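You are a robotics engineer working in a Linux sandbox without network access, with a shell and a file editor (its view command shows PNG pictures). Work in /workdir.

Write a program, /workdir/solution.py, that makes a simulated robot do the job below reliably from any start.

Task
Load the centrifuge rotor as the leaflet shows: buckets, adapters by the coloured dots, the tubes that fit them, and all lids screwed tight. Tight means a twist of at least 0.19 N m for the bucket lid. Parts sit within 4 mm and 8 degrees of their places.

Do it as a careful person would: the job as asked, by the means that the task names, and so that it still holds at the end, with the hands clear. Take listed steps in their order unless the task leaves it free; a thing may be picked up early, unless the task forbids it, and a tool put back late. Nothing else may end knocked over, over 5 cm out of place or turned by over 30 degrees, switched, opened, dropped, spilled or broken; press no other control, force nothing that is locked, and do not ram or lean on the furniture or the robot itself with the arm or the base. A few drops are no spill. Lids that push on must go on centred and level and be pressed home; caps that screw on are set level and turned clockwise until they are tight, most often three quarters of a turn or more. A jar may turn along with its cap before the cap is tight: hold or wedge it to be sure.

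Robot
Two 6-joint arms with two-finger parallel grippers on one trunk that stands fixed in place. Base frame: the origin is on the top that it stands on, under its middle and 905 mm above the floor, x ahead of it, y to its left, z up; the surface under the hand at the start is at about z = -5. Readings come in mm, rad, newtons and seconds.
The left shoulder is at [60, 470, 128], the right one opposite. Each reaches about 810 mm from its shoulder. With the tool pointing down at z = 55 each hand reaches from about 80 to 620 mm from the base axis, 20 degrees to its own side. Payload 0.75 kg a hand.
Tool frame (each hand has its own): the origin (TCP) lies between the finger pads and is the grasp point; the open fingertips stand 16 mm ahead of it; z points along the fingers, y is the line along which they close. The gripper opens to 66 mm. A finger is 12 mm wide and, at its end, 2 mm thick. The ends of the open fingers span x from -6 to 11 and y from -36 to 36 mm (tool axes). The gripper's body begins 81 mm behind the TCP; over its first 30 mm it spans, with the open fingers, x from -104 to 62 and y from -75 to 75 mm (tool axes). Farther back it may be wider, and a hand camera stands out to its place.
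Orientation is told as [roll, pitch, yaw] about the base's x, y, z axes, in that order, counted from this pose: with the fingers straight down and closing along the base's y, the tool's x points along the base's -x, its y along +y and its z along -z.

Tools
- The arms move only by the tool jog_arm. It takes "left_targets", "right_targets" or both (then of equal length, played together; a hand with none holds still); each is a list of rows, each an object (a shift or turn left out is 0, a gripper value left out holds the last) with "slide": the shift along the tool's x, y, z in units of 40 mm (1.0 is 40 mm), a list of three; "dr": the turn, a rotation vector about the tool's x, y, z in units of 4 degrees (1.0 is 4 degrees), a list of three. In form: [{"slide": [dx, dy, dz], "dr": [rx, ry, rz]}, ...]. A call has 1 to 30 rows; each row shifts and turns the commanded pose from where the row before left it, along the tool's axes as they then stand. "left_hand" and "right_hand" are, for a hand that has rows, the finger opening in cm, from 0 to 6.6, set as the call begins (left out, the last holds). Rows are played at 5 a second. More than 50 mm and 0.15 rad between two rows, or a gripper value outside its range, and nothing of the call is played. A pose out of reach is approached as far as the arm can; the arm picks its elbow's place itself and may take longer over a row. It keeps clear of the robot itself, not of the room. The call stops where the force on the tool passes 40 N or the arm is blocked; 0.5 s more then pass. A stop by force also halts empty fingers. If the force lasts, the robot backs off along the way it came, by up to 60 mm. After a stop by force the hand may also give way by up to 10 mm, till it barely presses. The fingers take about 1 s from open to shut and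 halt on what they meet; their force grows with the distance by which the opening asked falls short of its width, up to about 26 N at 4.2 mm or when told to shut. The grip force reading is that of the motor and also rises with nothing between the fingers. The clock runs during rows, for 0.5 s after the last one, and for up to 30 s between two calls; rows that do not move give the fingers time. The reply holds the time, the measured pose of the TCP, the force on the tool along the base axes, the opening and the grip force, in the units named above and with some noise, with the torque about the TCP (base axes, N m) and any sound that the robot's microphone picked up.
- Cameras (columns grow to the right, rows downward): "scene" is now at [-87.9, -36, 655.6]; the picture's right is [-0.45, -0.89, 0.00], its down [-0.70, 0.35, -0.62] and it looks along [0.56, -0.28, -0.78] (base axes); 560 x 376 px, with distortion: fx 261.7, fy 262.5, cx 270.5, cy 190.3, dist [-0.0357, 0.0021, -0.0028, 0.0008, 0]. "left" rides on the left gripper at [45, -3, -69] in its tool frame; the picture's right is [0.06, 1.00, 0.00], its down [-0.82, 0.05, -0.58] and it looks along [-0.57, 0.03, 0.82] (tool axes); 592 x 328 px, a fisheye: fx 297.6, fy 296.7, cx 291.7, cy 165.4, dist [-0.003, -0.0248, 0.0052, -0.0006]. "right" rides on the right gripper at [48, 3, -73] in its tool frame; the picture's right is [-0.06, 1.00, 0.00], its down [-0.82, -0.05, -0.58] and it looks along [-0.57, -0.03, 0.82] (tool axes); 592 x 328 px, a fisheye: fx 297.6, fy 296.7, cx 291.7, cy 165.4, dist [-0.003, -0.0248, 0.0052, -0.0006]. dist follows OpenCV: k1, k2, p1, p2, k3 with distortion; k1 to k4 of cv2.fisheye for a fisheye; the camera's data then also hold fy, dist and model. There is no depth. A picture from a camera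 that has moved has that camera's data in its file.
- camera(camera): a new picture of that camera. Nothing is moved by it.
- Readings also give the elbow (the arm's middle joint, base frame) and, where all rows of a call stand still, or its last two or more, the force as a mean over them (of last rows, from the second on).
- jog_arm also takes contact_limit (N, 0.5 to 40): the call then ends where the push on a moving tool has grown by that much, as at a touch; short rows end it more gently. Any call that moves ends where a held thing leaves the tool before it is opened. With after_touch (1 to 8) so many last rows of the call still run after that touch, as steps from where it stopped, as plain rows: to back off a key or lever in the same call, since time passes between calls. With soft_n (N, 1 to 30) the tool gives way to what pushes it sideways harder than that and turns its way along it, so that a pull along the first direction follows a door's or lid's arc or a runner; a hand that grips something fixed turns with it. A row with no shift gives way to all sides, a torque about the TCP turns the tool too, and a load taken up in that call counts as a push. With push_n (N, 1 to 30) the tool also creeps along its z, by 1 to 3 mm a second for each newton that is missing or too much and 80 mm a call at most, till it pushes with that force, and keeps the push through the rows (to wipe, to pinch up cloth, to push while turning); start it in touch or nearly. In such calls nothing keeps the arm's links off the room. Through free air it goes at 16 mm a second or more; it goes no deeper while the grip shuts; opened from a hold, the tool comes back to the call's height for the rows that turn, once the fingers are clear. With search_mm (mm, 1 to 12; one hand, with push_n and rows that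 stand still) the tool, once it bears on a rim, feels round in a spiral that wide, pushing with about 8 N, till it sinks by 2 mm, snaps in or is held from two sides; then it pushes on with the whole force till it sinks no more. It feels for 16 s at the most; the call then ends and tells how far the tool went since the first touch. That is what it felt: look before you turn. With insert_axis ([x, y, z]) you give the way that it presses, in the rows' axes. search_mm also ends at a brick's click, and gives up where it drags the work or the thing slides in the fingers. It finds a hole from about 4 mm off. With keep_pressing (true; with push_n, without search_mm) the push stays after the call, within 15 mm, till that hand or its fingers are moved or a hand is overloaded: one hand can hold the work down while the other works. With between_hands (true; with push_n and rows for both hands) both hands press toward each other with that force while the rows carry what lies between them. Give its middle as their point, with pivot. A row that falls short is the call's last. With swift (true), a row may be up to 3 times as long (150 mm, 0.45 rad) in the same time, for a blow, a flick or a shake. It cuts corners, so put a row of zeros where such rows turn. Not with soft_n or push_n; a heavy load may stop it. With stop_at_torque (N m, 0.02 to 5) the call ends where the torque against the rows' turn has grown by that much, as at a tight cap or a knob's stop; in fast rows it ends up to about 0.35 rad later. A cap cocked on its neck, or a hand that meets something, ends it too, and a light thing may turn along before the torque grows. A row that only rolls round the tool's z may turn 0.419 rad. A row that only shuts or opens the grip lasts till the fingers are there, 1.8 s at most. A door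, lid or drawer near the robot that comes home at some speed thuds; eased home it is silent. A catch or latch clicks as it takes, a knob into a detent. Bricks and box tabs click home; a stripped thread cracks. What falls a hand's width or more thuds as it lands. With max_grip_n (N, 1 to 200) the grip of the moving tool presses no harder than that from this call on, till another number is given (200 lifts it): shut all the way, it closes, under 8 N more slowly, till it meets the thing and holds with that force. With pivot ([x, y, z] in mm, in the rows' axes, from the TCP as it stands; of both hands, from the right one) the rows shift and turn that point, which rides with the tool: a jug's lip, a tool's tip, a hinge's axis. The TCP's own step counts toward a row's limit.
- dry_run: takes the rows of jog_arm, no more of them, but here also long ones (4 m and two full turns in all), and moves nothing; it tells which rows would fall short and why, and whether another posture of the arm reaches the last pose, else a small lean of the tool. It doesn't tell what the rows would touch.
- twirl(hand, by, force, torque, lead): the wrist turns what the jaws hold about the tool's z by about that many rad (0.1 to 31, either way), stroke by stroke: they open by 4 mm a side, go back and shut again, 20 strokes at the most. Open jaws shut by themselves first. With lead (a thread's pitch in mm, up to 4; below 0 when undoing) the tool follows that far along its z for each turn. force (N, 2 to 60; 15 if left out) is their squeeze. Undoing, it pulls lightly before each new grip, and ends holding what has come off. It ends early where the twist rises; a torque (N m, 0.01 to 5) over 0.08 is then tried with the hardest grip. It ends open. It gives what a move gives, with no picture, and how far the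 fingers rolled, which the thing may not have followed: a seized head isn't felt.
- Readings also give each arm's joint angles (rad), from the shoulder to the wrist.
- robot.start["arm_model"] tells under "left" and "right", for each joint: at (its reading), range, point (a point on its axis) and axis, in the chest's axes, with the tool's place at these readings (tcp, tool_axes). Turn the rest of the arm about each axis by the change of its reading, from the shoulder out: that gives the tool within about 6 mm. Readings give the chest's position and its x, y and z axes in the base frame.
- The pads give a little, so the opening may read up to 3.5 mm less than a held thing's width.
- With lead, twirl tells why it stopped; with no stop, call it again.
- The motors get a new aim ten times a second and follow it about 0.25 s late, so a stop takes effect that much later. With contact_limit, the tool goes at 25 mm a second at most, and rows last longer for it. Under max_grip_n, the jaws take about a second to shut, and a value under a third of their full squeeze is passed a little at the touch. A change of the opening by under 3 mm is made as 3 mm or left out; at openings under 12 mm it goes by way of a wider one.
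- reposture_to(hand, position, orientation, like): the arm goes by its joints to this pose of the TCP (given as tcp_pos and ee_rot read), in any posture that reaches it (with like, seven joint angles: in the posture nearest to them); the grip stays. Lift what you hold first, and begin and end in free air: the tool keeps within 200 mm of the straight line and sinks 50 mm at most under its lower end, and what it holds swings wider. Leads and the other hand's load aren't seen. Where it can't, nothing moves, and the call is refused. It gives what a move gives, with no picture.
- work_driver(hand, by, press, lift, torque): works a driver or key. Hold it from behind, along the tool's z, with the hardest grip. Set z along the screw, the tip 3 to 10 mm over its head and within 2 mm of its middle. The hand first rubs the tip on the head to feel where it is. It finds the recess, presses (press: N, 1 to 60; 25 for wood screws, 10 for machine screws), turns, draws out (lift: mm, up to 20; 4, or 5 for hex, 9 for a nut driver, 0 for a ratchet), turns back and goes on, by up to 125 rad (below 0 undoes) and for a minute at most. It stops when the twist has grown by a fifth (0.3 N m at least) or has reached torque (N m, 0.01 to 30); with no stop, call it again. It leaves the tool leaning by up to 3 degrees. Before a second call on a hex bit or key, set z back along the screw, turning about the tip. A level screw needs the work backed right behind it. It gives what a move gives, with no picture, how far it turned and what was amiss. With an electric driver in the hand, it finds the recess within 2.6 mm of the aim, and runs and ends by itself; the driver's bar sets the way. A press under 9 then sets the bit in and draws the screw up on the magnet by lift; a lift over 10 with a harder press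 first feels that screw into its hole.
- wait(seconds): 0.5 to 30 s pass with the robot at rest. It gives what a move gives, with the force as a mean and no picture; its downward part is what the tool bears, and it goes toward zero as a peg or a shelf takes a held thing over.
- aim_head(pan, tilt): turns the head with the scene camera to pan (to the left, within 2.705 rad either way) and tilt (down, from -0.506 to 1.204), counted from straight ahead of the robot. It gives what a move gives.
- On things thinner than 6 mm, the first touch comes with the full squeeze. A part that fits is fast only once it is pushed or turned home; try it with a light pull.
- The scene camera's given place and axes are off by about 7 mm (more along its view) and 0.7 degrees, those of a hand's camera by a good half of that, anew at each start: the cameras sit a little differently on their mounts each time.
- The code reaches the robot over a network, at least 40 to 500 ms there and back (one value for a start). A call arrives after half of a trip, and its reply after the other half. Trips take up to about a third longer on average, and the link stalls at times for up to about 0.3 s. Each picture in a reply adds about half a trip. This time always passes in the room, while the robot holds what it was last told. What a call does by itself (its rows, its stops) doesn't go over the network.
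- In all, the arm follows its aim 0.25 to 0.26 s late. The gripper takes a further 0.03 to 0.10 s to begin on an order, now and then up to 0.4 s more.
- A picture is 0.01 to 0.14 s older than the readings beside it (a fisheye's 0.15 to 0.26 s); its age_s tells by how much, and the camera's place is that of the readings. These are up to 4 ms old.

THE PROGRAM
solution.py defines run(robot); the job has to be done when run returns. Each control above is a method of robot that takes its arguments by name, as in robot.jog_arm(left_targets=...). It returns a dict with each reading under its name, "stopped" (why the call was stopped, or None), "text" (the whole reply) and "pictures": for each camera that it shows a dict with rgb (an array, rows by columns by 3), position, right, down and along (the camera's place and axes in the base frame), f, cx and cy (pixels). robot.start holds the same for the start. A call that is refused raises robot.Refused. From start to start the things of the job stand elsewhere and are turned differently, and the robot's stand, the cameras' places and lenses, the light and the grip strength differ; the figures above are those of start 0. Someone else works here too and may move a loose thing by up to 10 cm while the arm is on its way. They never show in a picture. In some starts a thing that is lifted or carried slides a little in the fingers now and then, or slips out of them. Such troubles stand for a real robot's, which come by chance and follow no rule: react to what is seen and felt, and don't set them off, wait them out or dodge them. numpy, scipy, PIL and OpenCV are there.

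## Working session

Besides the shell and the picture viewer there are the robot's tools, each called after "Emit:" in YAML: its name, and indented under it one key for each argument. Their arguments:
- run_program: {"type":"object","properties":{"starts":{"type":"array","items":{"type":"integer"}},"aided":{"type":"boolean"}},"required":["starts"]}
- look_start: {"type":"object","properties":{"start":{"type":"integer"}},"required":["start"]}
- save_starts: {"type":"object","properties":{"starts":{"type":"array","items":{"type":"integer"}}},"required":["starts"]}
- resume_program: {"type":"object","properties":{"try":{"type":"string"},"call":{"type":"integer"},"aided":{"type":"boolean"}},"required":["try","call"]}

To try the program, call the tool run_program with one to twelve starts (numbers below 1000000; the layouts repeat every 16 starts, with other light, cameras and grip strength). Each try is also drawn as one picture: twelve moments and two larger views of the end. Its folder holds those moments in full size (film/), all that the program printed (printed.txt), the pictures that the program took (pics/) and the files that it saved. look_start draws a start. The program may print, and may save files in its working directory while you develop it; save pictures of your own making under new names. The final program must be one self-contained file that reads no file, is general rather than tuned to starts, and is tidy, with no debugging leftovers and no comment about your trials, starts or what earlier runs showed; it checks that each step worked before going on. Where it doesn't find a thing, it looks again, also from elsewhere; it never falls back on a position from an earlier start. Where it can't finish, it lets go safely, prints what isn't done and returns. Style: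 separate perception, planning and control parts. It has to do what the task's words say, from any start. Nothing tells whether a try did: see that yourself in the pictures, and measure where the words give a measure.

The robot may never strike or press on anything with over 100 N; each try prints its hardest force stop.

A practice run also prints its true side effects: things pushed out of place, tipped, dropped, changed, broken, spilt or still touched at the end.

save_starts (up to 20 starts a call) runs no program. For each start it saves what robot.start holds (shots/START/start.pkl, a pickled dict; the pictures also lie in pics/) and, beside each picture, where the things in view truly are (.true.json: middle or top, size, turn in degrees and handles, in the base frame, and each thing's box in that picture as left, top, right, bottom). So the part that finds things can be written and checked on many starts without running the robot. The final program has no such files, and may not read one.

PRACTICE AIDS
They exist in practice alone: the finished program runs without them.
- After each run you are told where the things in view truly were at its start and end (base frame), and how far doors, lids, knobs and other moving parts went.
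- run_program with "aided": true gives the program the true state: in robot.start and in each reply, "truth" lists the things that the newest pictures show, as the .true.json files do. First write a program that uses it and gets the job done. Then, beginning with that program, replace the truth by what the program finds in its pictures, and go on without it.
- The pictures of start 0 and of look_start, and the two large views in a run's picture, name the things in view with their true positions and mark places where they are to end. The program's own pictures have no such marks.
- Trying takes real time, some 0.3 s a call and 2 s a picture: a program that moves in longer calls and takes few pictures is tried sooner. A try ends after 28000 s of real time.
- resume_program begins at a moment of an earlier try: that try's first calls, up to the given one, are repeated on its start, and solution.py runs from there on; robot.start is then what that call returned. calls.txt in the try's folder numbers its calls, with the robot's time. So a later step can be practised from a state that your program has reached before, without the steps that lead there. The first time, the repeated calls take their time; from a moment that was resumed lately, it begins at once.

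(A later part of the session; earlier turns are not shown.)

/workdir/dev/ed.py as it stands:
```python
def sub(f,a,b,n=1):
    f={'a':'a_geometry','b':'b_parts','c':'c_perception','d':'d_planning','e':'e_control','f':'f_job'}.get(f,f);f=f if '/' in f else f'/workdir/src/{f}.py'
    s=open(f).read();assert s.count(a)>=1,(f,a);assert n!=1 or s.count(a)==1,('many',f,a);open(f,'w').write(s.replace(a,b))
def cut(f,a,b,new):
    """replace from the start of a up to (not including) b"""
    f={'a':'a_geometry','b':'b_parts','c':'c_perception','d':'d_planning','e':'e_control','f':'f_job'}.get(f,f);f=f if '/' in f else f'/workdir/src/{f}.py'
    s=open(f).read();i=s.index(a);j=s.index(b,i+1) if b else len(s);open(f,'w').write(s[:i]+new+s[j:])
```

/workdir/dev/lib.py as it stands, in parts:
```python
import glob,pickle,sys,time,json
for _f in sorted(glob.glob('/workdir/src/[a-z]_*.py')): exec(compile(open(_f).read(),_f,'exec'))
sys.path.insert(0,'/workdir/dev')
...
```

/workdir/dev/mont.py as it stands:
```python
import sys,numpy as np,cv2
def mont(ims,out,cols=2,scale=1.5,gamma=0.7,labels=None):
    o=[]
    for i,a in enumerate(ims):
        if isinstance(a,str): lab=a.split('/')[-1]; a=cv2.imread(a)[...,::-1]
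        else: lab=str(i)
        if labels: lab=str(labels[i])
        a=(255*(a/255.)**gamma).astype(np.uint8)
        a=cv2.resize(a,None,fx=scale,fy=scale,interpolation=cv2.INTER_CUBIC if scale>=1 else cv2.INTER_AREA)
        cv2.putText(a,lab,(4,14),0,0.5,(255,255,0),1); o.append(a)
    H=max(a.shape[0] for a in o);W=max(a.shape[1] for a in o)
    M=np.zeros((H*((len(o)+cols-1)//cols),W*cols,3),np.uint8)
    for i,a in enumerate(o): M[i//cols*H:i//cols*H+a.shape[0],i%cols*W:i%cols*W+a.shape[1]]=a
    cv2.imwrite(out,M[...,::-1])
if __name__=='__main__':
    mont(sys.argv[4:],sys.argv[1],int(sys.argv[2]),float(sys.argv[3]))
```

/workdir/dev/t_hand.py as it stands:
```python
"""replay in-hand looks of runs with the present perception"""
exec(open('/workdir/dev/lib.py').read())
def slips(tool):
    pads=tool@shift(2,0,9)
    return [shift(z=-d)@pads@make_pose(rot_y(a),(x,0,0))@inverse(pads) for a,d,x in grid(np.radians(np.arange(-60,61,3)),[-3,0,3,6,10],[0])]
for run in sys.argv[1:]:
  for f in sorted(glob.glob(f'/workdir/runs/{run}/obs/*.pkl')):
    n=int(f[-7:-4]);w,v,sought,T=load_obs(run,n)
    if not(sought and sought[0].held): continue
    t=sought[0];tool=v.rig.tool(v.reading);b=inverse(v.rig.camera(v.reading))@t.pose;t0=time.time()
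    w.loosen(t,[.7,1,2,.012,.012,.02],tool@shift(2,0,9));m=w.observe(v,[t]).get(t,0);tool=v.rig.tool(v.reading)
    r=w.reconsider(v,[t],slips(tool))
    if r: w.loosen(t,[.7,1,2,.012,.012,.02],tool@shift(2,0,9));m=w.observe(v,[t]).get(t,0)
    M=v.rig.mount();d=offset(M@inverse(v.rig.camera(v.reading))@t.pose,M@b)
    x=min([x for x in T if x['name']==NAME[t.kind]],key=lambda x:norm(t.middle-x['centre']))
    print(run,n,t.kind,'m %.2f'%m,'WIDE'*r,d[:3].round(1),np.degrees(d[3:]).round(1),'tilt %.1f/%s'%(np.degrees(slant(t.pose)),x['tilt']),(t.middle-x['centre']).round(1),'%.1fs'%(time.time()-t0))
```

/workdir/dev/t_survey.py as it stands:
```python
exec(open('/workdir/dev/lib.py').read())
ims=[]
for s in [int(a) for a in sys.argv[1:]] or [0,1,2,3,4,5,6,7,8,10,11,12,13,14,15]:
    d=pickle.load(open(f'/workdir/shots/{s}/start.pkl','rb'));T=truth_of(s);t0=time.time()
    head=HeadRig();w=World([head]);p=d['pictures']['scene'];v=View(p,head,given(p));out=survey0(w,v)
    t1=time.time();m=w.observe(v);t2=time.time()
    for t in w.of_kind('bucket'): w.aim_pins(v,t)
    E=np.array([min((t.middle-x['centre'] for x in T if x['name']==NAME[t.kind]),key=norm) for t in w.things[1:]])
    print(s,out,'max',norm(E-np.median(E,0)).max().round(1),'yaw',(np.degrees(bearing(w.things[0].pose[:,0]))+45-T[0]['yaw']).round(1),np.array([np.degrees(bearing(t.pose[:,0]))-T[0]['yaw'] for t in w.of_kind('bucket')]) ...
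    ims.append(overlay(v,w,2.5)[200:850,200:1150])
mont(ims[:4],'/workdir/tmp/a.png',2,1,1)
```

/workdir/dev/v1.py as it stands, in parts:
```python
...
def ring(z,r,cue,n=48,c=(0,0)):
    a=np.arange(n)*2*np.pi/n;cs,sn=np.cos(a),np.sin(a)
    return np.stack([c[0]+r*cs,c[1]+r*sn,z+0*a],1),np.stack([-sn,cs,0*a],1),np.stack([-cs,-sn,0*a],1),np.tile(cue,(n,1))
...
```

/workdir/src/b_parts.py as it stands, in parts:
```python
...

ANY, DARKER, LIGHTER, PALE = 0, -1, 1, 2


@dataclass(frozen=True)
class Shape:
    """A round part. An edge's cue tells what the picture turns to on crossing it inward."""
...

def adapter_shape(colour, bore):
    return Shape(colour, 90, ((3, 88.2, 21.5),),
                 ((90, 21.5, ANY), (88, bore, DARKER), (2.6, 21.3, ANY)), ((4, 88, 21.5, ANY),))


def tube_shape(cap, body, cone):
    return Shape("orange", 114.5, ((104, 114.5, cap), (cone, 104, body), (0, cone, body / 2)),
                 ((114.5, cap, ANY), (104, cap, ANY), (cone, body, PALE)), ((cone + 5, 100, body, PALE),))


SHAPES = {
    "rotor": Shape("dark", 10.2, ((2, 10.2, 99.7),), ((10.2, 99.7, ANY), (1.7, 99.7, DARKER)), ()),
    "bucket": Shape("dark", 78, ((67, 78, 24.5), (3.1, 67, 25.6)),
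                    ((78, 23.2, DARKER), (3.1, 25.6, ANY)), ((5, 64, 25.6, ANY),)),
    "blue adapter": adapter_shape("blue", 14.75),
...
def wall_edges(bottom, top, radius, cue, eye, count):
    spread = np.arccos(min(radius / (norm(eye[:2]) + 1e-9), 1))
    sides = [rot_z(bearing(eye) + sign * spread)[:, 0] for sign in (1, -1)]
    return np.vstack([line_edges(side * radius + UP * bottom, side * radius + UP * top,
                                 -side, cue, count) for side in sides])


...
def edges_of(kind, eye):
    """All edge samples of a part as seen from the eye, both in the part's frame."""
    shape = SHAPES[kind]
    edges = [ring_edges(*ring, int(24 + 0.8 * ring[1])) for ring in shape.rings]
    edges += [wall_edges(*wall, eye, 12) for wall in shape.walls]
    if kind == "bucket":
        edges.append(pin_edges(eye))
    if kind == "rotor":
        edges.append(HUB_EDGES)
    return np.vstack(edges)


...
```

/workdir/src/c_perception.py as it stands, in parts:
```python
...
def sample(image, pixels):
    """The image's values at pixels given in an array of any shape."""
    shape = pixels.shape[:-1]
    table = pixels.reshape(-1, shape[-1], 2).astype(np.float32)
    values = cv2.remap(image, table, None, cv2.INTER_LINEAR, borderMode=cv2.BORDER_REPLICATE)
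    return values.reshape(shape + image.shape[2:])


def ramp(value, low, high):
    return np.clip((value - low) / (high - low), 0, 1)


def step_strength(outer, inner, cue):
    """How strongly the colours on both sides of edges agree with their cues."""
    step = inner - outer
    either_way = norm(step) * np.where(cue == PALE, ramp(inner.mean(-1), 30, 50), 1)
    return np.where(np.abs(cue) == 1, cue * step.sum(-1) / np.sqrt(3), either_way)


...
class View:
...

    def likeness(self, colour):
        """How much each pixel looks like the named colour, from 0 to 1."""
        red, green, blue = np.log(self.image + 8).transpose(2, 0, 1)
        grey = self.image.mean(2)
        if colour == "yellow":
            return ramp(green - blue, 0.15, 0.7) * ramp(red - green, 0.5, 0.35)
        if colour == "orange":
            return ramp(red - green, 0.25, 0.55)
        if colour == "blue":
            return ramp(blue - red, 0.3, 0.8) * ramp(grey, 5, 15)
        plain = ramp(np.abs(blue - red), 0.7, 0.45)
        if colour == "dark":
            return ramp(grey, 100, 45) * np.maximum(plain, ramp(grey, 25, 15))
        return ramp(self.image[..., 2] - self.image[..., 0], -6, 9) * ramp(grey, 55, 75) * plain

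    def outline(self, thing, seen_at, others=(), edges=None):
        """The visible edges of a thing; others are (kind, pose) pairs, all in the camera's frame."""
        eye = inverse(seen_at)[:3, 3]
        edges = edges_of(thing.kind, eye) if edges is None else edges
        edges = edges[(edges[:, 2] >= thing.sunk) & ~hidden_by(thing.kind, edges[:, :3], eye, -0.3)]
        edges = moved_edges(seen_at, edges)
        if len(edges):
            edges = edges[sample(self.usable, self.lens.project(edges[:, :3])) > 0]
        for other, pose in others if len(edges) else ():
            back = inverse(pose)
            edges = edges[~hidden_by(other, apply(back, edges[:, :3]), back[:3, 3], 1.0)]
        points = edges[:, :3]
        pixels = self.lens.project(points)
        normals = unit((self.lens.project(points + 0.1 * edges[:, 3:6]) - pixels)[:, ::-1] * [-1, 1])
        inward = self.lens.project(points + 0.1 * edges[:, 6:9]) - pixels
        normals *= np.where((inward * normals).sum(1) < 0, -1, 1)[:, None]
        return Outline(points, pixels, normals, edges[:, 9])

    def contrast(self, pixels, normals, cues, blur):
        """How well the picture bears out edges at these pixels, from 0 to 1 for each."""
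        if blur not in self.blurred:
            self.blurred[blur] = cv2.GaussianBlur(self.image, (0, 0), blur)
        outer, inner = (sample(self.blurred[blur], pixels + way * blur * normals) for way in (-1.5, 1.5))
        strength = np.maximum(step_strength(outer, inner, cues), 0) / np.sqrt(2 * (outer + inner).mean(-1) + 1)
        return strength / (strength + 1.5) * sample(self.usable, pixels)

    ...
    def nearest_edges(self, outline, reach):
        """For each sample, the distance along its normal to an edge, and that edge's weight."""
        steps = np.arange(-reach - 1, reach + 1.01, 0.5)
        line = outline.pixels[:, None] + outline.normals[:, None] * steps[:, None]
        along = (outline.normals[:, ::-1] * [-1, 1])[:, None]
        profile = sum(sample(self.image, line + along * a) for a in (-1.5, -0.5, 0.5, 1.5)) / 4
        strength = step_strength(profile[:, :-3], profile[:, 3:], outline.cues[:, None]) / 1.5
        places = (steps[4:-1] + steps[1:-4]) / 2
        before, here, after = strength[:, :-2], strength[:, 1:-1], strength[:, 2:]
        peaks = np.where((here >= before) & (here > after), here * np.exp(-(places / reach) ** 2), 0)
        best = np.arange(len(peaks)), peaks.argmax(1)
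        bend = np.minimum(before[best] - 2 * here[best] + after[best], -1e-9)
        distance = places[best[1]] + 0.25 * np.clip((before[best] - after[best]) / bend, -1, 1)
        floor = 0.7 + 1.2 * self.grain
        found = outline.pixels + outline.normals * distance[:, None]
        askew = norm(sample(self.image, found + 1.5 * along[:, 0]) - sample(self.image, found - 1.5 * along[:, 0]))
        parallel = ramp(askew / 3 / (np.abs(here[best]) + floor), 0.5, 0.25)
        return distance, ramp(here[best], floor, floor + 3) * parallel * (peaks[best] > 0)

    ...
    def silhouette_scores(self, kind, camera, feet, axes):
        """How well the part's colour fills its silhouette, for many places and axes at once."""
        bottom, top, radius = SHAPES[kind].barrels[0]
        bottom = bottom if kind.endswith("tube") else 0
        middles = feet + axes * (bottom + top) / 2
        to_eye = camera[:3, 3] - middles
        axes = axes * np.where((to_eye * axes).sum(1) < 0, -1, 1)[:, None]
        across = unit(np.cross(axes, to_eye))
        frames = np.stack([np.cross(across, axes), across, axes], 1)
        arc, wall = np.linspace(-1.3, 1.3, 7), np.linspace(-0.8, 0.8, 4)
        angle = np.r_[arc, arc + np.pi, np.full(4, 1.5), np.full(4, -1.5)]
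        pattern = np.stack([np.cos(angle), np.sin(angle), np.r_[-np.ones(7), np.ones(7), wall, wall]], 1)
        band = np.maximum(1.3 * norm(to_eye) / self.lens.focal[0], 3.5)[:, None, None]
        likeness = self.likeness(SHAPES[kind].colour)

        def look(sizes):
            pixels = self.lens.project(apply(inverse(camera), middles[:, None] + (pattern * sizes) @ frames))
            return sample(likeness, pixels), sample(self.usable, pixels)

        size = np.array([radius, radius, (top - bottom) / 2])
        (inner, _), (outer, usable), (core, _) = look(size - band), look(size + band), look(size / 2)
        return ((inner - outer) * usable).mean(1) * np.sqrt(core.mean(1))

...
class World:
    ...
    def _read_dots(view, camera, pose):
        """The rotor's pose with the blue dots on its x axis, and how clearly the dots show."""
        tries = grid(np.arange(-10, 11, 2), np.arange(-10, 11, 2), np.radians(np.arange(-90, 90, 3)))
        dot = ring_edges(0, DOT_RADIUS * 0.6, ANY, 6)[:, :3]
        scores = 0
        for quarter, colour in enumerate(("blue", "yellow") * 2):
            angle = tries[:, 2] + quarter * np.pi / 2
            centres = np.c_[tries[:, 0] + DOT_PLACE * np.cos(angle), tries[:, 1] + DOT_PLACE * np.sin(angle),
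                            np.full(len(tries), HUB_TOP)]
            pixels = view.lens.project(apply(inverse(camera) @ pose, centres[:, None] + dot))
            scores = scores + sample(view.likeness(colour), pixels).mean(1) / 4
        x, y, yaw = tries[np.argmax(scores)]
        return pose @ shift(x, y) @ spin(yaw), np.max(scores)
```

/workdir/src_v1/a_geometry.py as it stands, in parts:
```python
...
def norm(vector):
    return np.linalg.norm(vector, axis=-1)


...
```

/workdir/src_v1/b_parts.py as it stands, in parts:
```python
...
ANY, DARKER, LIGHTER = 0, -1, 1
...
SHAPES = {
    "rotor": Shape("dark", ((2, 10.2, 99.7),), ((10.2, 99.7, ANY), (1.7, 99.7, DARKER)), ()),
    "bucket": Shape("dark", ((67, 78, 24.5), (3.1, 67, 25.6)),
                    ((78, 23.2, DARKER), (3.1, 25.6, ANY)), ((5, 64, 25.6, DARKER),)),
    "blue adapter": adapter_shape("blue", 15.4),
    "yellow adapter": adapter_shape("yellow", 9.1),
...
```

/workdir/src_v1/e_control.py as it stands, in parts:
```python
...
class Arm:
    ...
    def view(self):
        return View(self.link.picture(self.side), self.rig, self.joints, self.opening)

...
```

View /tmp/o.png

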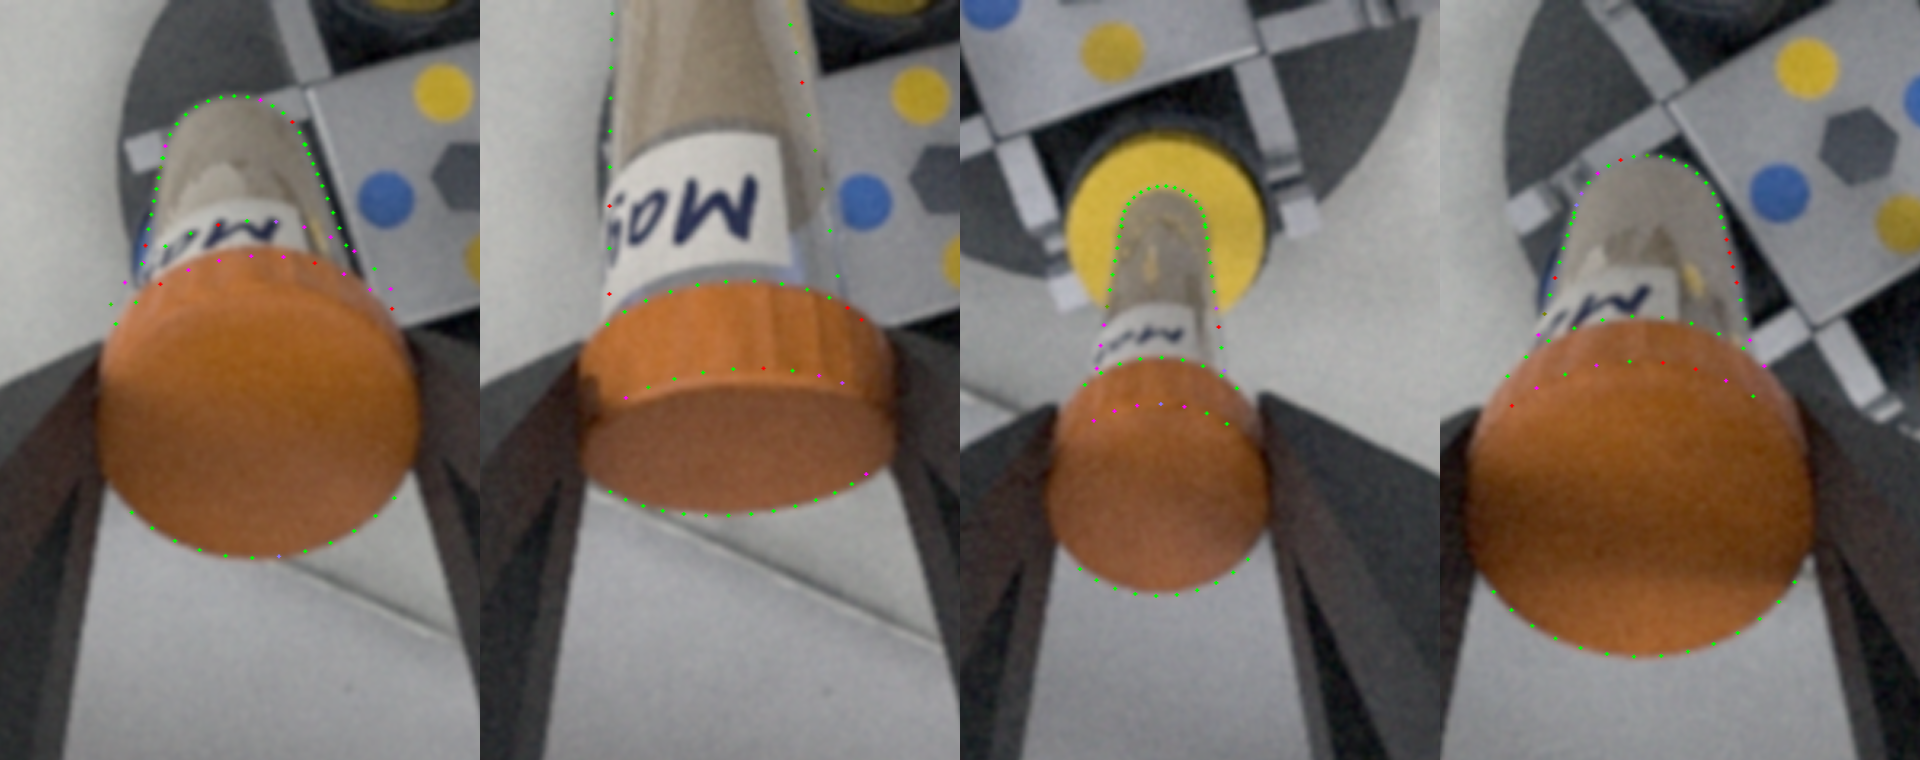

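```bash
cd /workdir && python3 - <<'E'
exec(open('/workdir/dev/ed.py').read())
sub('b','ANY, DARKER, LIGHTER, PALE = 0, -1, 1, 2','DARKER, ANY, LIGHTER = -1, 0, 1\nCOLOUR_CUES = {"bright": 2, "orange": 3, "blue": 4, "yellow": 5}')
cut('b','def adapter_shape','SHAPES = {','''def adapter_shape(colour, bore):
    own = COLOUR_CUES[colour]
    return Shape(colour, 90, ((3, 88.2, 21.5),),
                 ((90, 21.5, own), (88, bore, DARKER), (2.6, 21.3, own)), ((4, 88, 21.5, own),))


def tube_shape(cap, body, cone):
    orange, bright = COLOUR_CUES["orange"], COLOUR_CUES["bright"]
    return Shape("orange", 114.5, ((104, 114.5, cap), (cone, 104, body), (0, cone, body / 2)),
                 ((114.5, cap, orange), (104, cap, orange), (cone, body, bright)),
                 ((cone + 5, 100, body, bright),))


''')
sub('b','''    edges += [wall_edges(*wall, eye, 12) for wall in shape.walls]
''','''    if shape.colour != "dark" and eye[2] > shape.height:
        # The near half of the top's rim is a mere crease and hardly shows.
        edges[0] = edges[0][((edges[0][:, :3] - eye) * edges[0][:, 6:9]).sum(1) < 0]
    edges += [wall_edges(*wall, eye, 12) for wall in shape.walls]
''')
sub('b','int(24 + 0.8 * ring[1])','int(36 + 0.7 * ring[1])')
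cut('c','def step_strength','@dataclass','''def likeness(rgb, colour):
    """How much white-balanced pixels look like the named colour, from 0 to 1."""
    red, green, blue = np.moveaxis(np.log(rgb + 8), -1, 0)
    grey = rgb.mean(-1)
    if colour == "bright":
        return ramp(grey, 30, 55)
    if colour == "yellow":
        return ramp(green - blue, 0.15, 0.7) * ramp(red - green, 0.5, 0.35)
    if colour == "orange":
        return ramp(red - green, 0.2, 0.5)
    if colour == "blue":
        return ramp(blue - red, 0.3, 0.8) * ramp(grey, 5, 15)
    plain = ramp(np.abs(blue - red), 0.7, 0.45)
    if colour == "dark":
        return ramp(grey, 100, 45) * np.maximum(plain, ramp(grey, 25, 15))
    return ramp(rgb[..., 2] - rgb[..., 0], -6, 9) * ramp(grey, 55, 75) * plain


def step_strength(step, outside, inside, cues):
    """How strongly colour steps, and the colours on both sides of them, agree with their cues."""
    strength = np.where(np.abs(cues) == 1, cues * step.sum(-1) / np.sqrt(3), norm(step))
    for colour, cue in COLOUR_CUES.items():
        these = np.broadcast_to(cues == cue, strength.shape)
        if these.any():
            gain = likeness(inside[these], colour) - (colour != "bright") * likeness(outside[these], colour)
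            strength[these] *= ramp(gain, 0.02, 0.15)
    return strength


''')
cut('c','    def likeness(self','    def outline(','')
sub('c','step_strength(outer, inner, cues)','step_strength(inner - outer, outer, inner, cues)')
sub('c','steps = np.arange(-reach - 1, reach + 1.01, 0.5)','steps = np.arange(-reach - 3, reach + 3.01, 0.5)')
sub('c','''step_strength(profile[:, :-3], profile[:, 3:], outline.cues[:, None]) / 1.5
        places = (steps[4:-1] + steps[1:-4]) / 2''','''step_strength((profile[:, 7:-4] - profile[:, 4:-7]) / 1.5, profile[:, :-11], profile[:, 11:],
                                 outline.cues[:, None])
        places = (steps[8:-5] + steps[5:-8]) / 2''')
sub('c','        likeness = self.likeness(SHAPES[kind].colour)\n','        coloured = likeness(self.image, SHAPES[kind].colour)\n')
sub('c','sample(likeness, pixels)','sample(coloured, pixels)')
sub('c','sample(view.likeness(colour), pixels).mean(1) / 4','likeness(sample(view.image, pixels), colour).mean(1) / 4')
E
python3 /tmp/t3.py;python3 dev/t_hand.py 013_start0 013_start3; python3 dev/t_survey.py
```

```text
in hand [4.87 0.21 3.34] [13.59  0.43]
now 6.521958552826288
18.0 [ 3. -2.] score 35.8 rank 0 support 30.8 n 73
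15.0 [0. 0.] score 34.8 rank 1 support 31.9 n 73
18.0 [ 6. -2.] score 34.4 rank 2 support 31.9 n 73
18.0 [ 6. -2.] score 34.4 rank 2 support 31.9 n 73
15.0 [0. 0.] score 34.8 rank 1 support 31.9 n 73
18.0 [6. 0.] score 19.7 rank 62 support 31.1 n 73
in hand [4.96 0.1  3.47] [13.12  0.79]
now -18.632885498925493
39.0 [ 6. -2.] score 23.4 rank 0 support 12.6 n 51
39.0 [10. -2.] score 23.1 rank 1 support 4.4 n 54
42.0 [ 6. -2.] score 22.5 rank 2 support 19.9 n 49
45.0 [3. 0.] score 20.7 rank 8 support 20.2 n 47
48.0 [ 3. -2.] score 17.3 rank 21 support 20.1 n 47
45.0 [ 3. -2.] score 19.2 rank 14 support 20.0 n 47
in hand [3.27 0.1  4.56] [1.92 0.71]
now 30.990589860676888
0.0 [0. 0.] score 34.7 rank 0 support 31.0 n 69
9.0 [ 3. -2.] score 33.3 rank 1 support 11.3 n 69
0.0 [ 3. -2.] score 33.0 rank 2 support 29.2 n 69
0.0 [3. 2.] score 13.4 rank 126 support 32.6 n 69
0.0 [0. 2.] score 18.5 rank 60 support 32.5 n 69
0.0 [-3.  2.] score 27.0 rank 14 support 32.2 n 69
in hand [4.   0.18 2.64] [12.67  0.34]
now 5.934693547726109
18.0 [ 3. -2.] score 35.8 rank 0 support 13.1 n 75
12.0 [ 3. -2.] score 34.9 rank 1 support 26.1 n 73
12.0 [0. 0.] score 34.5 rank 2 support 28.7 n 73
12.0 [-3. -2.] score 19.5 rank 53 support 32.6 n 73
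12.0 [-3.  0.] score 33.6 rank 7 support 32.3 n 73
12.0 [0. 0.] score 34.5 rank 2 support 28.7 n 73
013_start0 16 bucket m 0.75  [-0.3  0.1 -0.2] [ 0.2 -0.3 -0.3] tilt 0.3/0 [11.7 -1.6  1.3] 0.3s
013_start0 17 bucket m 0.71 WIDE [ 0.4  0.3 -1.9] [-0.2 -0.1  1.5] tilt 0.2/0 [12.9 -1.9  3. ] 0.5s
013_start0 18 bucket m 0.73 WIDE [-6.5 -1.9 -4.5] [ 1.4 -6.4  3.8] tilt 6.7/7 [12.1 -1.9  3. ] 0.5s
013_start0 24 bucket m 0.83  [-0.3  0.2 -0.7] [-0.4 -0.1  0.1] tilt 0.5/0 [11.9 -0.9  1.7] 0.3s
013_start0 25 bucket m 0.74  [ 0.3  0.  -0.2] [-0.1  0.1 -1.4] tilt 0.2/0 [12.9 -1.5  1.3] 0.3s
013_start0 31 bucket m 0.81  [ 0.  -0.2 -1.9] [ 0.1 -0.2 -0.1] tilt 0.2/0 [13.  -0.3  2.8] 0.3s
013_start0 32 bucket m 0.80  [ 0.4 -0.1  1.3] [0.1 0.3 0. ] tilt 0.3/0 [13.6 -1.5  1.7] 0.3s
013_start0 33 bucket m 0.59  [-5.1  1.8  1.5] [-1.3 -3.2 -2.4] tilt 3.4/5 [14.1 -2.1  1.6] 0.3s
013_start0 39 bucket m 0.86  [-0.2  0.2 -0.1] [-0.7 -0.2 -1.2] tilt 0.3/0 [11.3 -0.9  2.3] 0.3s
013_start0 40 bucket m 0.75  [ 0.1 -0.1 -0.8] [-0.  -0.1 -0.3] tilt 0.4/0 [12.7 -1.7  2.6] 0.3s
013_start0 44 yellow adapter m 0.99  [-0.2 -0.1 -0.6] [ 1.1 -0.3  0. ] tilt 1.0/1 [15.5 -1.3  0.8] 0.3s
013_start0 45 yellow adapter m 0.99  [ 0.5  0.  -0.5] [0.5 0.4 0. ] tilt 0.8/1 [13.2 -0.5  1. ] 0.3s
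013_start0 46 yellow adapter m 0.98  [ 0.1  0.  -0.2] [0.2 0.1 0. ] tilt 0.4/0 [12.3 -1.1  0.8] 0.3s
013_start0 50 blue adapter m 0.98  [-0.5 -0.1 -0.2] [ 0.9 -0.2 -0. ] tilt 1.0/1 [14.9 -1.2  1. ] 0.3s
013_start0 51 blue adapter m 0.98  [ 0.4  0.  -0.3] [0.3 0.2 0. ] tilt 0.7/1 [13.9 -0.9  1.1] 0.3s
013_start0 52 blue adapter m 0.96  [ 0.  -0.1 -0.2] [ 0.2  0.  -0. ] tilt 0.6/1 [13.5 -0.7  1.1] 0.3s
013_start0 56 yellow adapter m 0.99  [-0.1  0.1 -0.8] [ 0.6 -0.2  0. ] tilt 0.7/1 [15.6 -2.4  1.8] 0.3s
013_start0 57 yellow adapter m 0.94  [ 0.5 -0.1 -0.4] [0.3 0.3 0. ] tilt 4.2/4 [14.  -1.4  1.6] 0.3s
013_start0 61 blue adapter m 1.00  [-0.  -0.1 -0. ] [ 0.2 -0.1 -0. ] tilt 0.2/0 [15.  -0.6  1.3] 0.3s
013_start0 62 blue adapter m 0.96  [ 0.4 -0.  -0.2] [0.1 0.2 0. ] tilt 0.1/0 [13.2 -1.6  1.8] 0.3s
013_start0 63 blue adapter m 0.98  [ 0.  -0.  -0.1] [0. 0. 0.] tilt 0.4/1 [13.4 -2.3  1.7] 0.3s
013_start0 67 wide tube m 0.84  [-1.4  0.3 -0.4] [-0.2 -0.8  0. ] tilt 0.4/0 [15.5 -1.7  0.8] 0.3s
013_start0 68 wide tube m 0.84 WIDE [16.7 -0.8  1.4] [0.5 9.2 0.3] tilt 8.8/9 [13.2 -0.4  2.3] 0.5s
013_start0 69 wide tube m 0.61  [-1.5  4.4 -0.1] [-2.  -0.7 -1.2] tilt 2.0/11 [20.4  6.6  1.6] 0.3s
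013_start0 70 wide tube m 0.86 WIDE [28.6  2.7  3.1] [-1.4 15.9 -0.4] tilt 15.5/16 [14.  -0.3  1. ] 0.5s
013_start0 71 wide tube m 0.86 WIDE [ 83.9   0.8 -15.1] [-0.5 47.   0.1] tilt 46.7/47 [14.1 -1.  -0. ] 0.4s
013_start3 16 bucket m 0.80  [-0.  -0.2 -0.5] [ 0.1 -0.1  0.1] tilt 0.4/0 [-3.   2.8 -2.9] 0.3s
013_start3 17 bucket m 0.77  [ 0.3  0.4 -0.4] [-0.3  0.1  0.4] tilt 0.3/0 [-3.6  2.  -2.3] 0.3s
013_start3 23 bucket m 0.88  [ 0.2 -0.2 -0.3] [-0.2 -0.   0.1] tilt 0.3/0 [-3.1  3.1 -2.5] 0.3s
013_start3 24 bucket m 0.88  [ 0.2  0.  -0.1] [-0.1  0.1  0.5] tilt 0.1/0 [-3.2  3.  -3.1] 0.3s
013_start3 30 bucket m 0.81  [-0.1 -0.4 -1.8] [ 0.2 -0.3 -0.4] tilt 0.3/0 [-2.8  3.  -1.2] 0.3s
013_start3 31 bucket m 0.79  [0.3 0.  1.2] [-0.   0.4  0.5] tilt 0.5/0 [-2.8  3.  -3.1] 0.3s
013_start3 32 bucket m 0.77 WIDE [-12.4   0.7  -1.6] [ -0.7 -10.9   0. ] tilt 11.1/11 [-3.2  2.3 -3.2] 0.5s
013_start3 38 bucket m 0.81  [ 0.  -0.2 -1.9] [ 0.9 -0.3 -0.4] tilt 0.9/1 [-2.4  2.7 -1.6] 0.3s
013_start3 39 bucket m 0.77  [ 0.3  0.  -0.5] [0.2 0.1 1.7] tilt 0.2/0 [-3.   1.9 -0.6] 0.3s
013_start3 40 bucket m 0.77  [ 0.1 -0.  -0.1] [0.  0.  0.2] tilt 0.0/0 [-2.7  2.2 -1.2] 0.3s
013_start3 41 bucket m 0.79  [ 0.  -0.2 -0.1] [0.2 0.  0. ] tilt 0.0/0 [-3.1  1.8 -1.3] 0.3s
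013_start3 45 yellow adapter m 0.99  [ 0.1 -0.2  0.2] [-0.   0.1  0. ] tilt 0.3/0 [-2.   2.7 -3.2] 0.3s
013_start3 46 yellow adapter m 0.98  [ 0.4  0.  -0.2] [-0.1  0.3  0. ] tilt 0.3/0 [-3.5  3.  -3.9] 0.3s
013_start3 50 blue adapter m 0.96  [-0.2 -0.1 -0.9] [-1.  -0.1  0. ] tilt 1.2/1 [-1.5  2.4 -2.9] 0.3s
013_start3 51 blue adapter m 0.97  [ 0.3 -0.   0.1] [-0.3  0.2 -0. ] tilt 1.5/2 [-2.7  2.7 -2.9] 0.3s
013_start3 52 blue adapter m 0.97  [-0.1  0.   0. ] [-0.2  0.  -0. ] tilt 1.2/1 [-2.9  3.4 -2.9] 0.3s
013_start3 56 blue adapter m 0.99  [-0.2 -0.   0.1] [ 0.4 -0.1 -0. ] tilt 0.6/1 [-1.4  2.9 -3.5] 0.3s
013_start3 57 blue adapter m 0.95  [ 0.5  0.1 -0.2] [0.1 0.3 0. ] tilt 0.1/0 [-3.   2.4 -3.3] 0.3s
013_start3 58 blue adapter m 0.97  [ 0.1  0.  -0.2] [0. 0. 0.] tilt 0.3/0 [-3.4  2.5 -2.9] 0.3s
013_start3 59 blue adapter m 0.97  [ 0.1 -0.1 -0.1] [0.1 0.1 0. ] tilt 0.2/0 [-2.6  2.2 -2.7] 0.3s
013_start3 63 yellow adapter m 1.00  [-0.2 -0.4 -0.3] [-0.8 -0.2 -0. ] tilt 0.8/1 [-1.4  2.8 -3.1] 0.3s
013_start3 64 yellow adapter m 0.97  [ 0.6  0.  -0.3] [-0.4  0.5 -0. ] tilt 0.9/1 [-3.1  2.3 -3.2] 0.3s
013_start3 65 yellow adapter m 0.98  [ 0.1  0.1 -0.1] [-0.3  0.3 -0. ] tilt 0.5/1 [-3.3  2.5 -2. ] 0.3s
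013_start3 69 slim tube m 0.79  [-1.9 -0.3  0. ] [ 0.5 -1.   0. ] tilt 0.6/1 [-0.9  3.  -3.5] 0.3s
013_start3 70 slim tube m 0.83  [ 8. -0. -0.] [0.2 3.9 0.1] tilt 3.2/4 [-2.2  2.8 -3. ] 0.3s
013_start3 71 slim tube m 0.85  [ 6.7  1.7 -0. ] [-0.7  3.3  0.1] tilt 2.7/3 [-3.   2.3 -2.6] 0.3s
013_start3 75 wide tube m 0.89  [-0.4  0.2  0.3] [ 0.3 -0.   0. ] tilt 0.3/0 [-1.4  2.6 -3.4] 0.3s
013_start3 76 wide tube m 0.88 WIDE [23.8  0.9  2.1] [-0.4 13.1 -0.2] tilt 12.8/13 [-2.3  3.1 -2.8] 0.5s
013_start3 77 wide tube m 0.81 WIDE [ 87.6   4.7 -17.4] [-2.4 48.7  1.1] tilt 48.3/47 [-4.2  1.9  0.1] 0.5s
013_start3 78 wide tube m 0.16  [ 0. -0.  0.] [-0.  0.  0.] tilt 0.5/47 [ 29.1  13.5 -23.8] 0.3s
013_start3 79 wide tube m 0.18  [0. 0. 0.] [ 0. -0. -0.] tilt 0.6/48 [ 28.6  14.4 -23.6] 0.3s
013_start3 80 wide tube m 0.19  [0. 0. 0.] [-0.  0.  0.] tilt 0.4/50 [ 28.8  14.4 -24.2] 0.3s
0  roto 1 blue 2 yell 2 wide 2 slim 2 buck 5 lid 4 max 13.5 yaw -0.2 [-4. -0.  7. -3.] min match 0.63 1.2 0.2 0.2
1  roto 1 blue 2 yell 2 wide 2 slim 0 buck 5 lid 4 max 9.1 yaw 0.0 [-10.  11.  -8.  -5.] min match 0.72 1.2 0.2 0.2
2  roto 1 blue 2 yell 2 wide 1 slim 2 buck 5 lid 4 max 11.5 yaw 0.6 [-5. -3. -8. -6.] min match 0.69 1.2 0.2 0.2
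3  roto 1 blue 2 yell 2 wide 2 slim 2 buck 5 lid 4 max 10.1 yaw 0.1 [-2. -5. -3. -3.] min match 0.73 1.2 0.2 0.2
4  roto 1 blue 2 yell 2 wide 2 slim 2 buck 5 lid 4 max 10.1 yaw 0.4 [-10. -11. -68. -10.] min match 0.69 1.2 0.2 0.2
5  roto 1 blue 2 yell 2 wide 2 slim 2 buck 5 lid 4 max 9.0 yaw 0.6 [  9. -11.   8.  69.] min match 0.61 1.1 0.2 0.2
6  roto 1 blue 2 yell 2 wide 2 slim 2 buck 6 lid 4 max 7.9 yaw 0.3 [-14.  85. -16.  -7.] min match 0.70 1.1 0.2 0.2
7  roto 1 blue 2 yell 2 wide 2 slim 2 buck 5 lid 4 max 11.2 yaw 0.7 [-5.  1. -7. 10.] min match 0.65 1.1 0.2 0.2
8  roto 1 blue 2 yell 2 wide 2 slim 2 buck 6 lid 4 max 7.7 yaw 0.7 [  5.  -5.  14. -11.] min match 0.64 1.1 0.2 0.2
10  roto 1 blue 2 yell 2 wide 2 slim 2 buck 6 lid 4 max 5.8 yaw 0.4 [-11. -11.  -4. -12.] min match 0.71 1.1 0.2 0.2
11  roto 1 blue 2 yell 2 wide 2 slim 2 buck 5 lid 4 max 10.1 yaw 0.5 [-1.  3.  0. -3.] min match 0.67 1.1 0.2 0.2
12  roto 1 blue 2 yell 2 wide 2 slim 2 buck 4 lid 4 max 6.0 yaw -0.7 [-7. -2. -3.  4.] min match 0.76 1.1 0.2 0.2
13  roto 1 blue 2 yell 2 wide 2 slim 2 buck 5 lid 4 max 9.7 yaw 0.3 [-9. -5. -3. -4.] min match 0.69 1.1 0.2 0.2
14  roto 1 blue 2 yell 2 wide 2 slim 2 buck 5 lid 4 max 9.3 yaw -0.1 [-7.  3.  3. -8.] min match 0.69 1.1 0.2 0.2
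15  roto 1 blue 2 yell 2 wide 2 slim 2 buck 5 lid 4 max 6.7 yaw 0.2 [-8.  0. -1. -1.] min match 0.73 1.1 0.2 0.2
```

```bash
cd /workdir && sed 's#/workdir/src/#/workdir/src_v1/#' dev/lib.py > /tmp/lib1.py && sed 's#/workdir/dev/lib.py#/tmp/lib1.py#' dev/t_survey.py > /tmp/ts1.py && python3 /tmp/ts1.py; python3 dev/t_survey.py 1 2 6 0
```

```text
0  roto 1 blue 2 yell 2 wide 2 slim 2 buck 4 lid 4 max 13.6 yaw -0.2 [-0.  1. -5.  5.] min match 0.79 1.2 0.2 0.2
1  roto 1 blue 2 yell 2 wide 2 slim 2 buck 5 lid 4 max 6.4 yaw 0.1 [-1.  4. -6. -3.] min match 0.82 1.2 0.2 0.2
2  roto 1 blue 2 yell 2 wide 1 slim 2 buck 5 lid 4 max 12.2 yaw 0.6 [ -1.   0.  -4. -10.] min match 0.80 1.2 0.2 0.2
3  roto 1 blue 2 yell 2 wide 2 slim 2 buck 4 lid 4 max 11.6 yaw 0.1 [-1. -5. -6. -8.] min match 0.78 1.2 0.2 0.2
4  roto 1 blue 2 yell 2 wide 2 slim 2 buck 5 lid 4 max 10.6 yaw 0.4 [-1.  0. -8. -4.] min match 0.77 1.2 0.2 0.2
5  roto 1 blue 2 yell 2 wide 2 slim 2 buck 5 lid 4 max 8.4 yaw 0.5 [ 10. -12.   3. -18.] min match 0.77 1.2 0.2 0.2
6  roto 1 blue 2 yell 2 wide 3 slim 2 buck 6 lid 4 max 7.9 yaw 0.3 [ 2. -1.  1. -2.] min match 0.77 1.2 0.2 0.2
7  roto 1 blue 2 yell 2 wide 2 slim 2 buck 5 lid 4 max 12.3 yaw 0.8 [ 2.  2. -4.  5.] min match 0.75 1.2 0.2 0.2
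8  roto 1 blue 2 yell 2 wide 2 slim 2 buck 7 lid 4 max 7.7 yaw 0.7 [2. 6. 1. 9.] min match 0.80 1.2 0.2 0.2
10  roto 1 blue 2 yell 2 wide 2 slim 2 buck 6 lid 4 max 5.9 yaw 0.3 [ 8.  1.  4. -2.] min match 0.76 1.2 0.2 0.2
11  roto 1 blue 2 yell 2 wide 2 slim 2 buck 4 lid 4 max 10.0 yaw 0.6 [ 1. -1. -7. 12.] min match 0.78 1.1 0.2 0.2
12  roto 1 blue 2 yell 2 wide 2 slim 2 buck 4 lid 4 max 6.6 yaw -0.6 [-7. -6. -5.  5.] min match 0.81 1.2 0.2 0.2
13  roto 1 blue 2 yell 2 wide 2 slim 2 buck 5 lid 4 max 11.1 yaw 0.3 [-4. -6. 14.  9.] min match 0.81 1.3 0.2 0.2
14  roto 1 blue 2 yell 2 wide 2 slim 2 buck 4 lid 4 max 9.6 yaw -0.0 [ 2. -2. -8.  6.] min match 0.76 1.2 0.2 0.2
15  roto 1 blue 2 yell 2 wide 2 slim 2 buck 4 lid 4 max 7.4 yaw 0.2 [ -1.   1.  -2. -10.] min match 0.82 1.3 0.2 0.2
1  roto 1 blue 2 yell 2 wide 2 slim 0 buck 5 lid 4 max 9.1 yaw 0.0 [-10.  11.  -8.  -5.] min match 0.72 1.2 0.2 0.2
2  roto 1 blue 2 yell 2 wide 1 slim 2 buck 5 lid 4 max 11.5 yaw 0.6 [-5. -3. -8. -6.] min match 0.69 1.1 0.2 0.2
6  roto 1 blue 2 yell 2 wide 2 slim 2 buck 6 lid 4 max 7.9 yaw 0.3 [-14.  85. -16.  -7.] min match 0.70 1.1 0.2 0.2
0  roto 1 blue 2 yell 2 wide 2 slim 2 buck 5 lid 4 max 13.5 yaw -0.2 [-4. -0.  7. -3.] min match 0.63 1.2 0.2 0.2
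```

View /workdir/tmp/a.png

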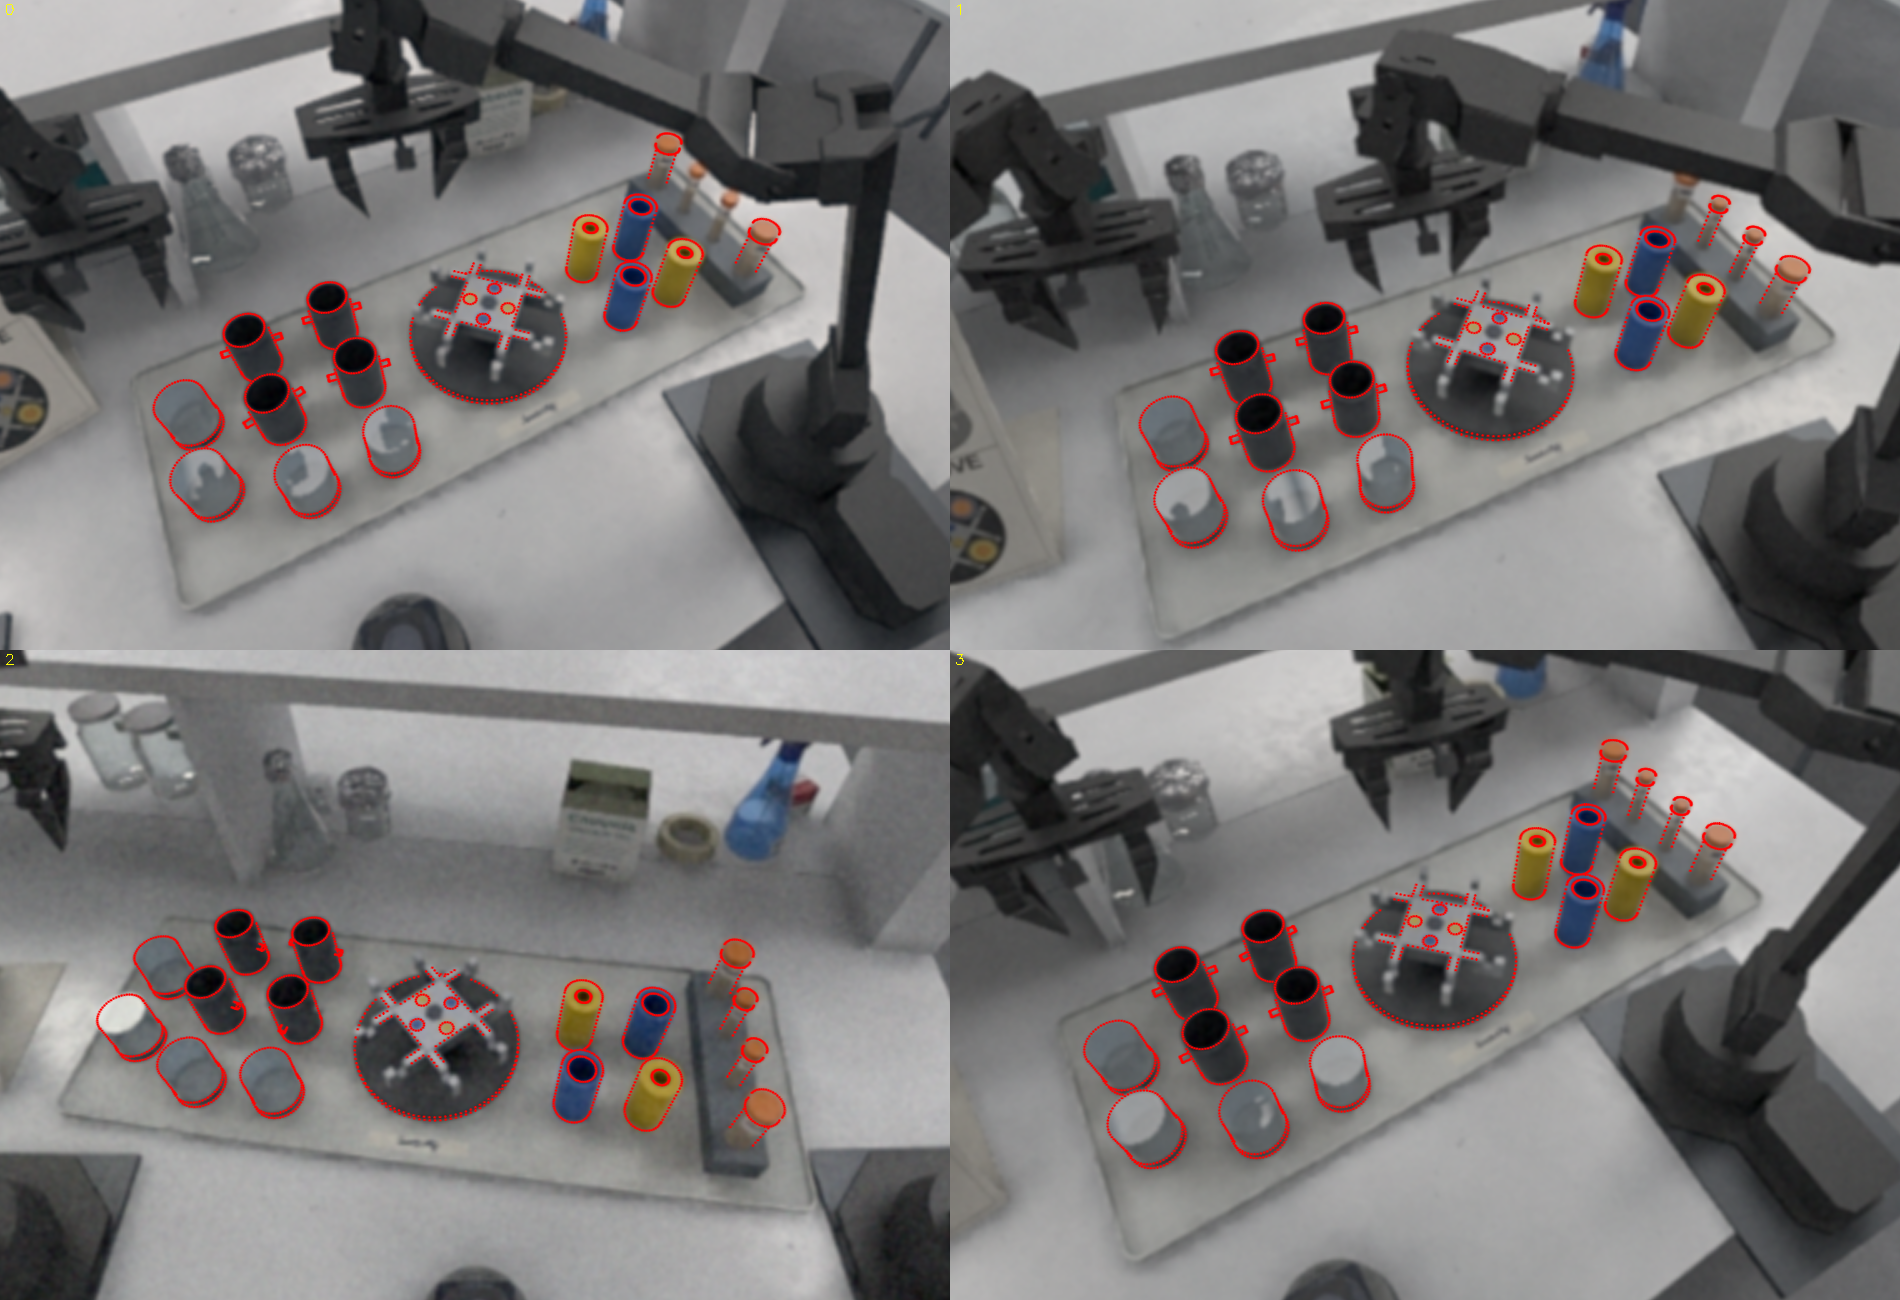

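Emit:
save_starts:
  starts: [16,17,18,19,20,21,22,23,24,26,27,28,29,30,31,32,33,37,38,42]

```text
shots/16: start.pkl, pics/000_scene.true.json, pics/000_right.true.json, pics/000_left.true.json
shots/17: start.pkl, pics/000_scene.true.json, pics/000_right.true.json, pics/000_left.true.json
shots/18: start.pkl, pics/000_scene.true.json, pics/000_right.true.json, pics/000_left.true.json
shots/19: start.pkl, pics/000_scene.true.json, pics/000_right.true.json, pics/000_left.true.json
shots/20: start.pkl, pics/000_scene.true.json, pics/000_right.true.json, pics/000_left.true.json
shots/21: start.pkl, pics/000_scene.true.json, pics/000_right.true.json, pics/000_left.true.json
shots/22: start.pkl, pics/000_scene.true.json, pics/000_right.true.json, pics/000_left.true.json
shots/23: start.pkl, pics/000_scene.true.json, pics/000_right.true.json, pics/000_left.true.json
shots/24: start.pkl, pics/000_scene.true.json, pics/000_right.true.json, pics/000_left.true.json
shots/26: start.pkl, pics/000_scene.true.json, pics/000_right.true.json, pics/000_left.true.json
shots/27: start.pkl, pics/000_scene.true.json, pics/000_right.true.json, pics/000_left.true.json
shots/28: start.pkl, pics/000_scene.true.json, pics/000_right.true.json, pics/000_left.true.json
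shots/29: start.pkl, pics/000_scene.true.json, pics/000_right.true.json, pics/000_left.true.json
shots/30: start.pkl, pics/000_scene.true.json, pics/000_right.true.json, pics/000_left.true.json
shots/31: start.pkl, pics/000_scene.true.json, pics/000_right.true.json, pics/000_left.true.json
shots/32: start.pkl, pics/000_scene.true.json, pics/000_right.true.json, pics/000_left.true.json
shots/33: start.pkl, pics/000_scene.true.json, pics/000_right.true.json, pics/000_left.true.json
shots/37: start.pkl, pics/000_scene.true.json, pics/000_right.true.json, pics/000_left.true.json
shots/38: start.pkl, pics/000_scene.true.json, pics/000_right.true.json, pics/000_left.true.json
shots/42: start.pkl, pics/000_scene.true.json, pics/000_right.true.json, pics/000_left.true.json
```

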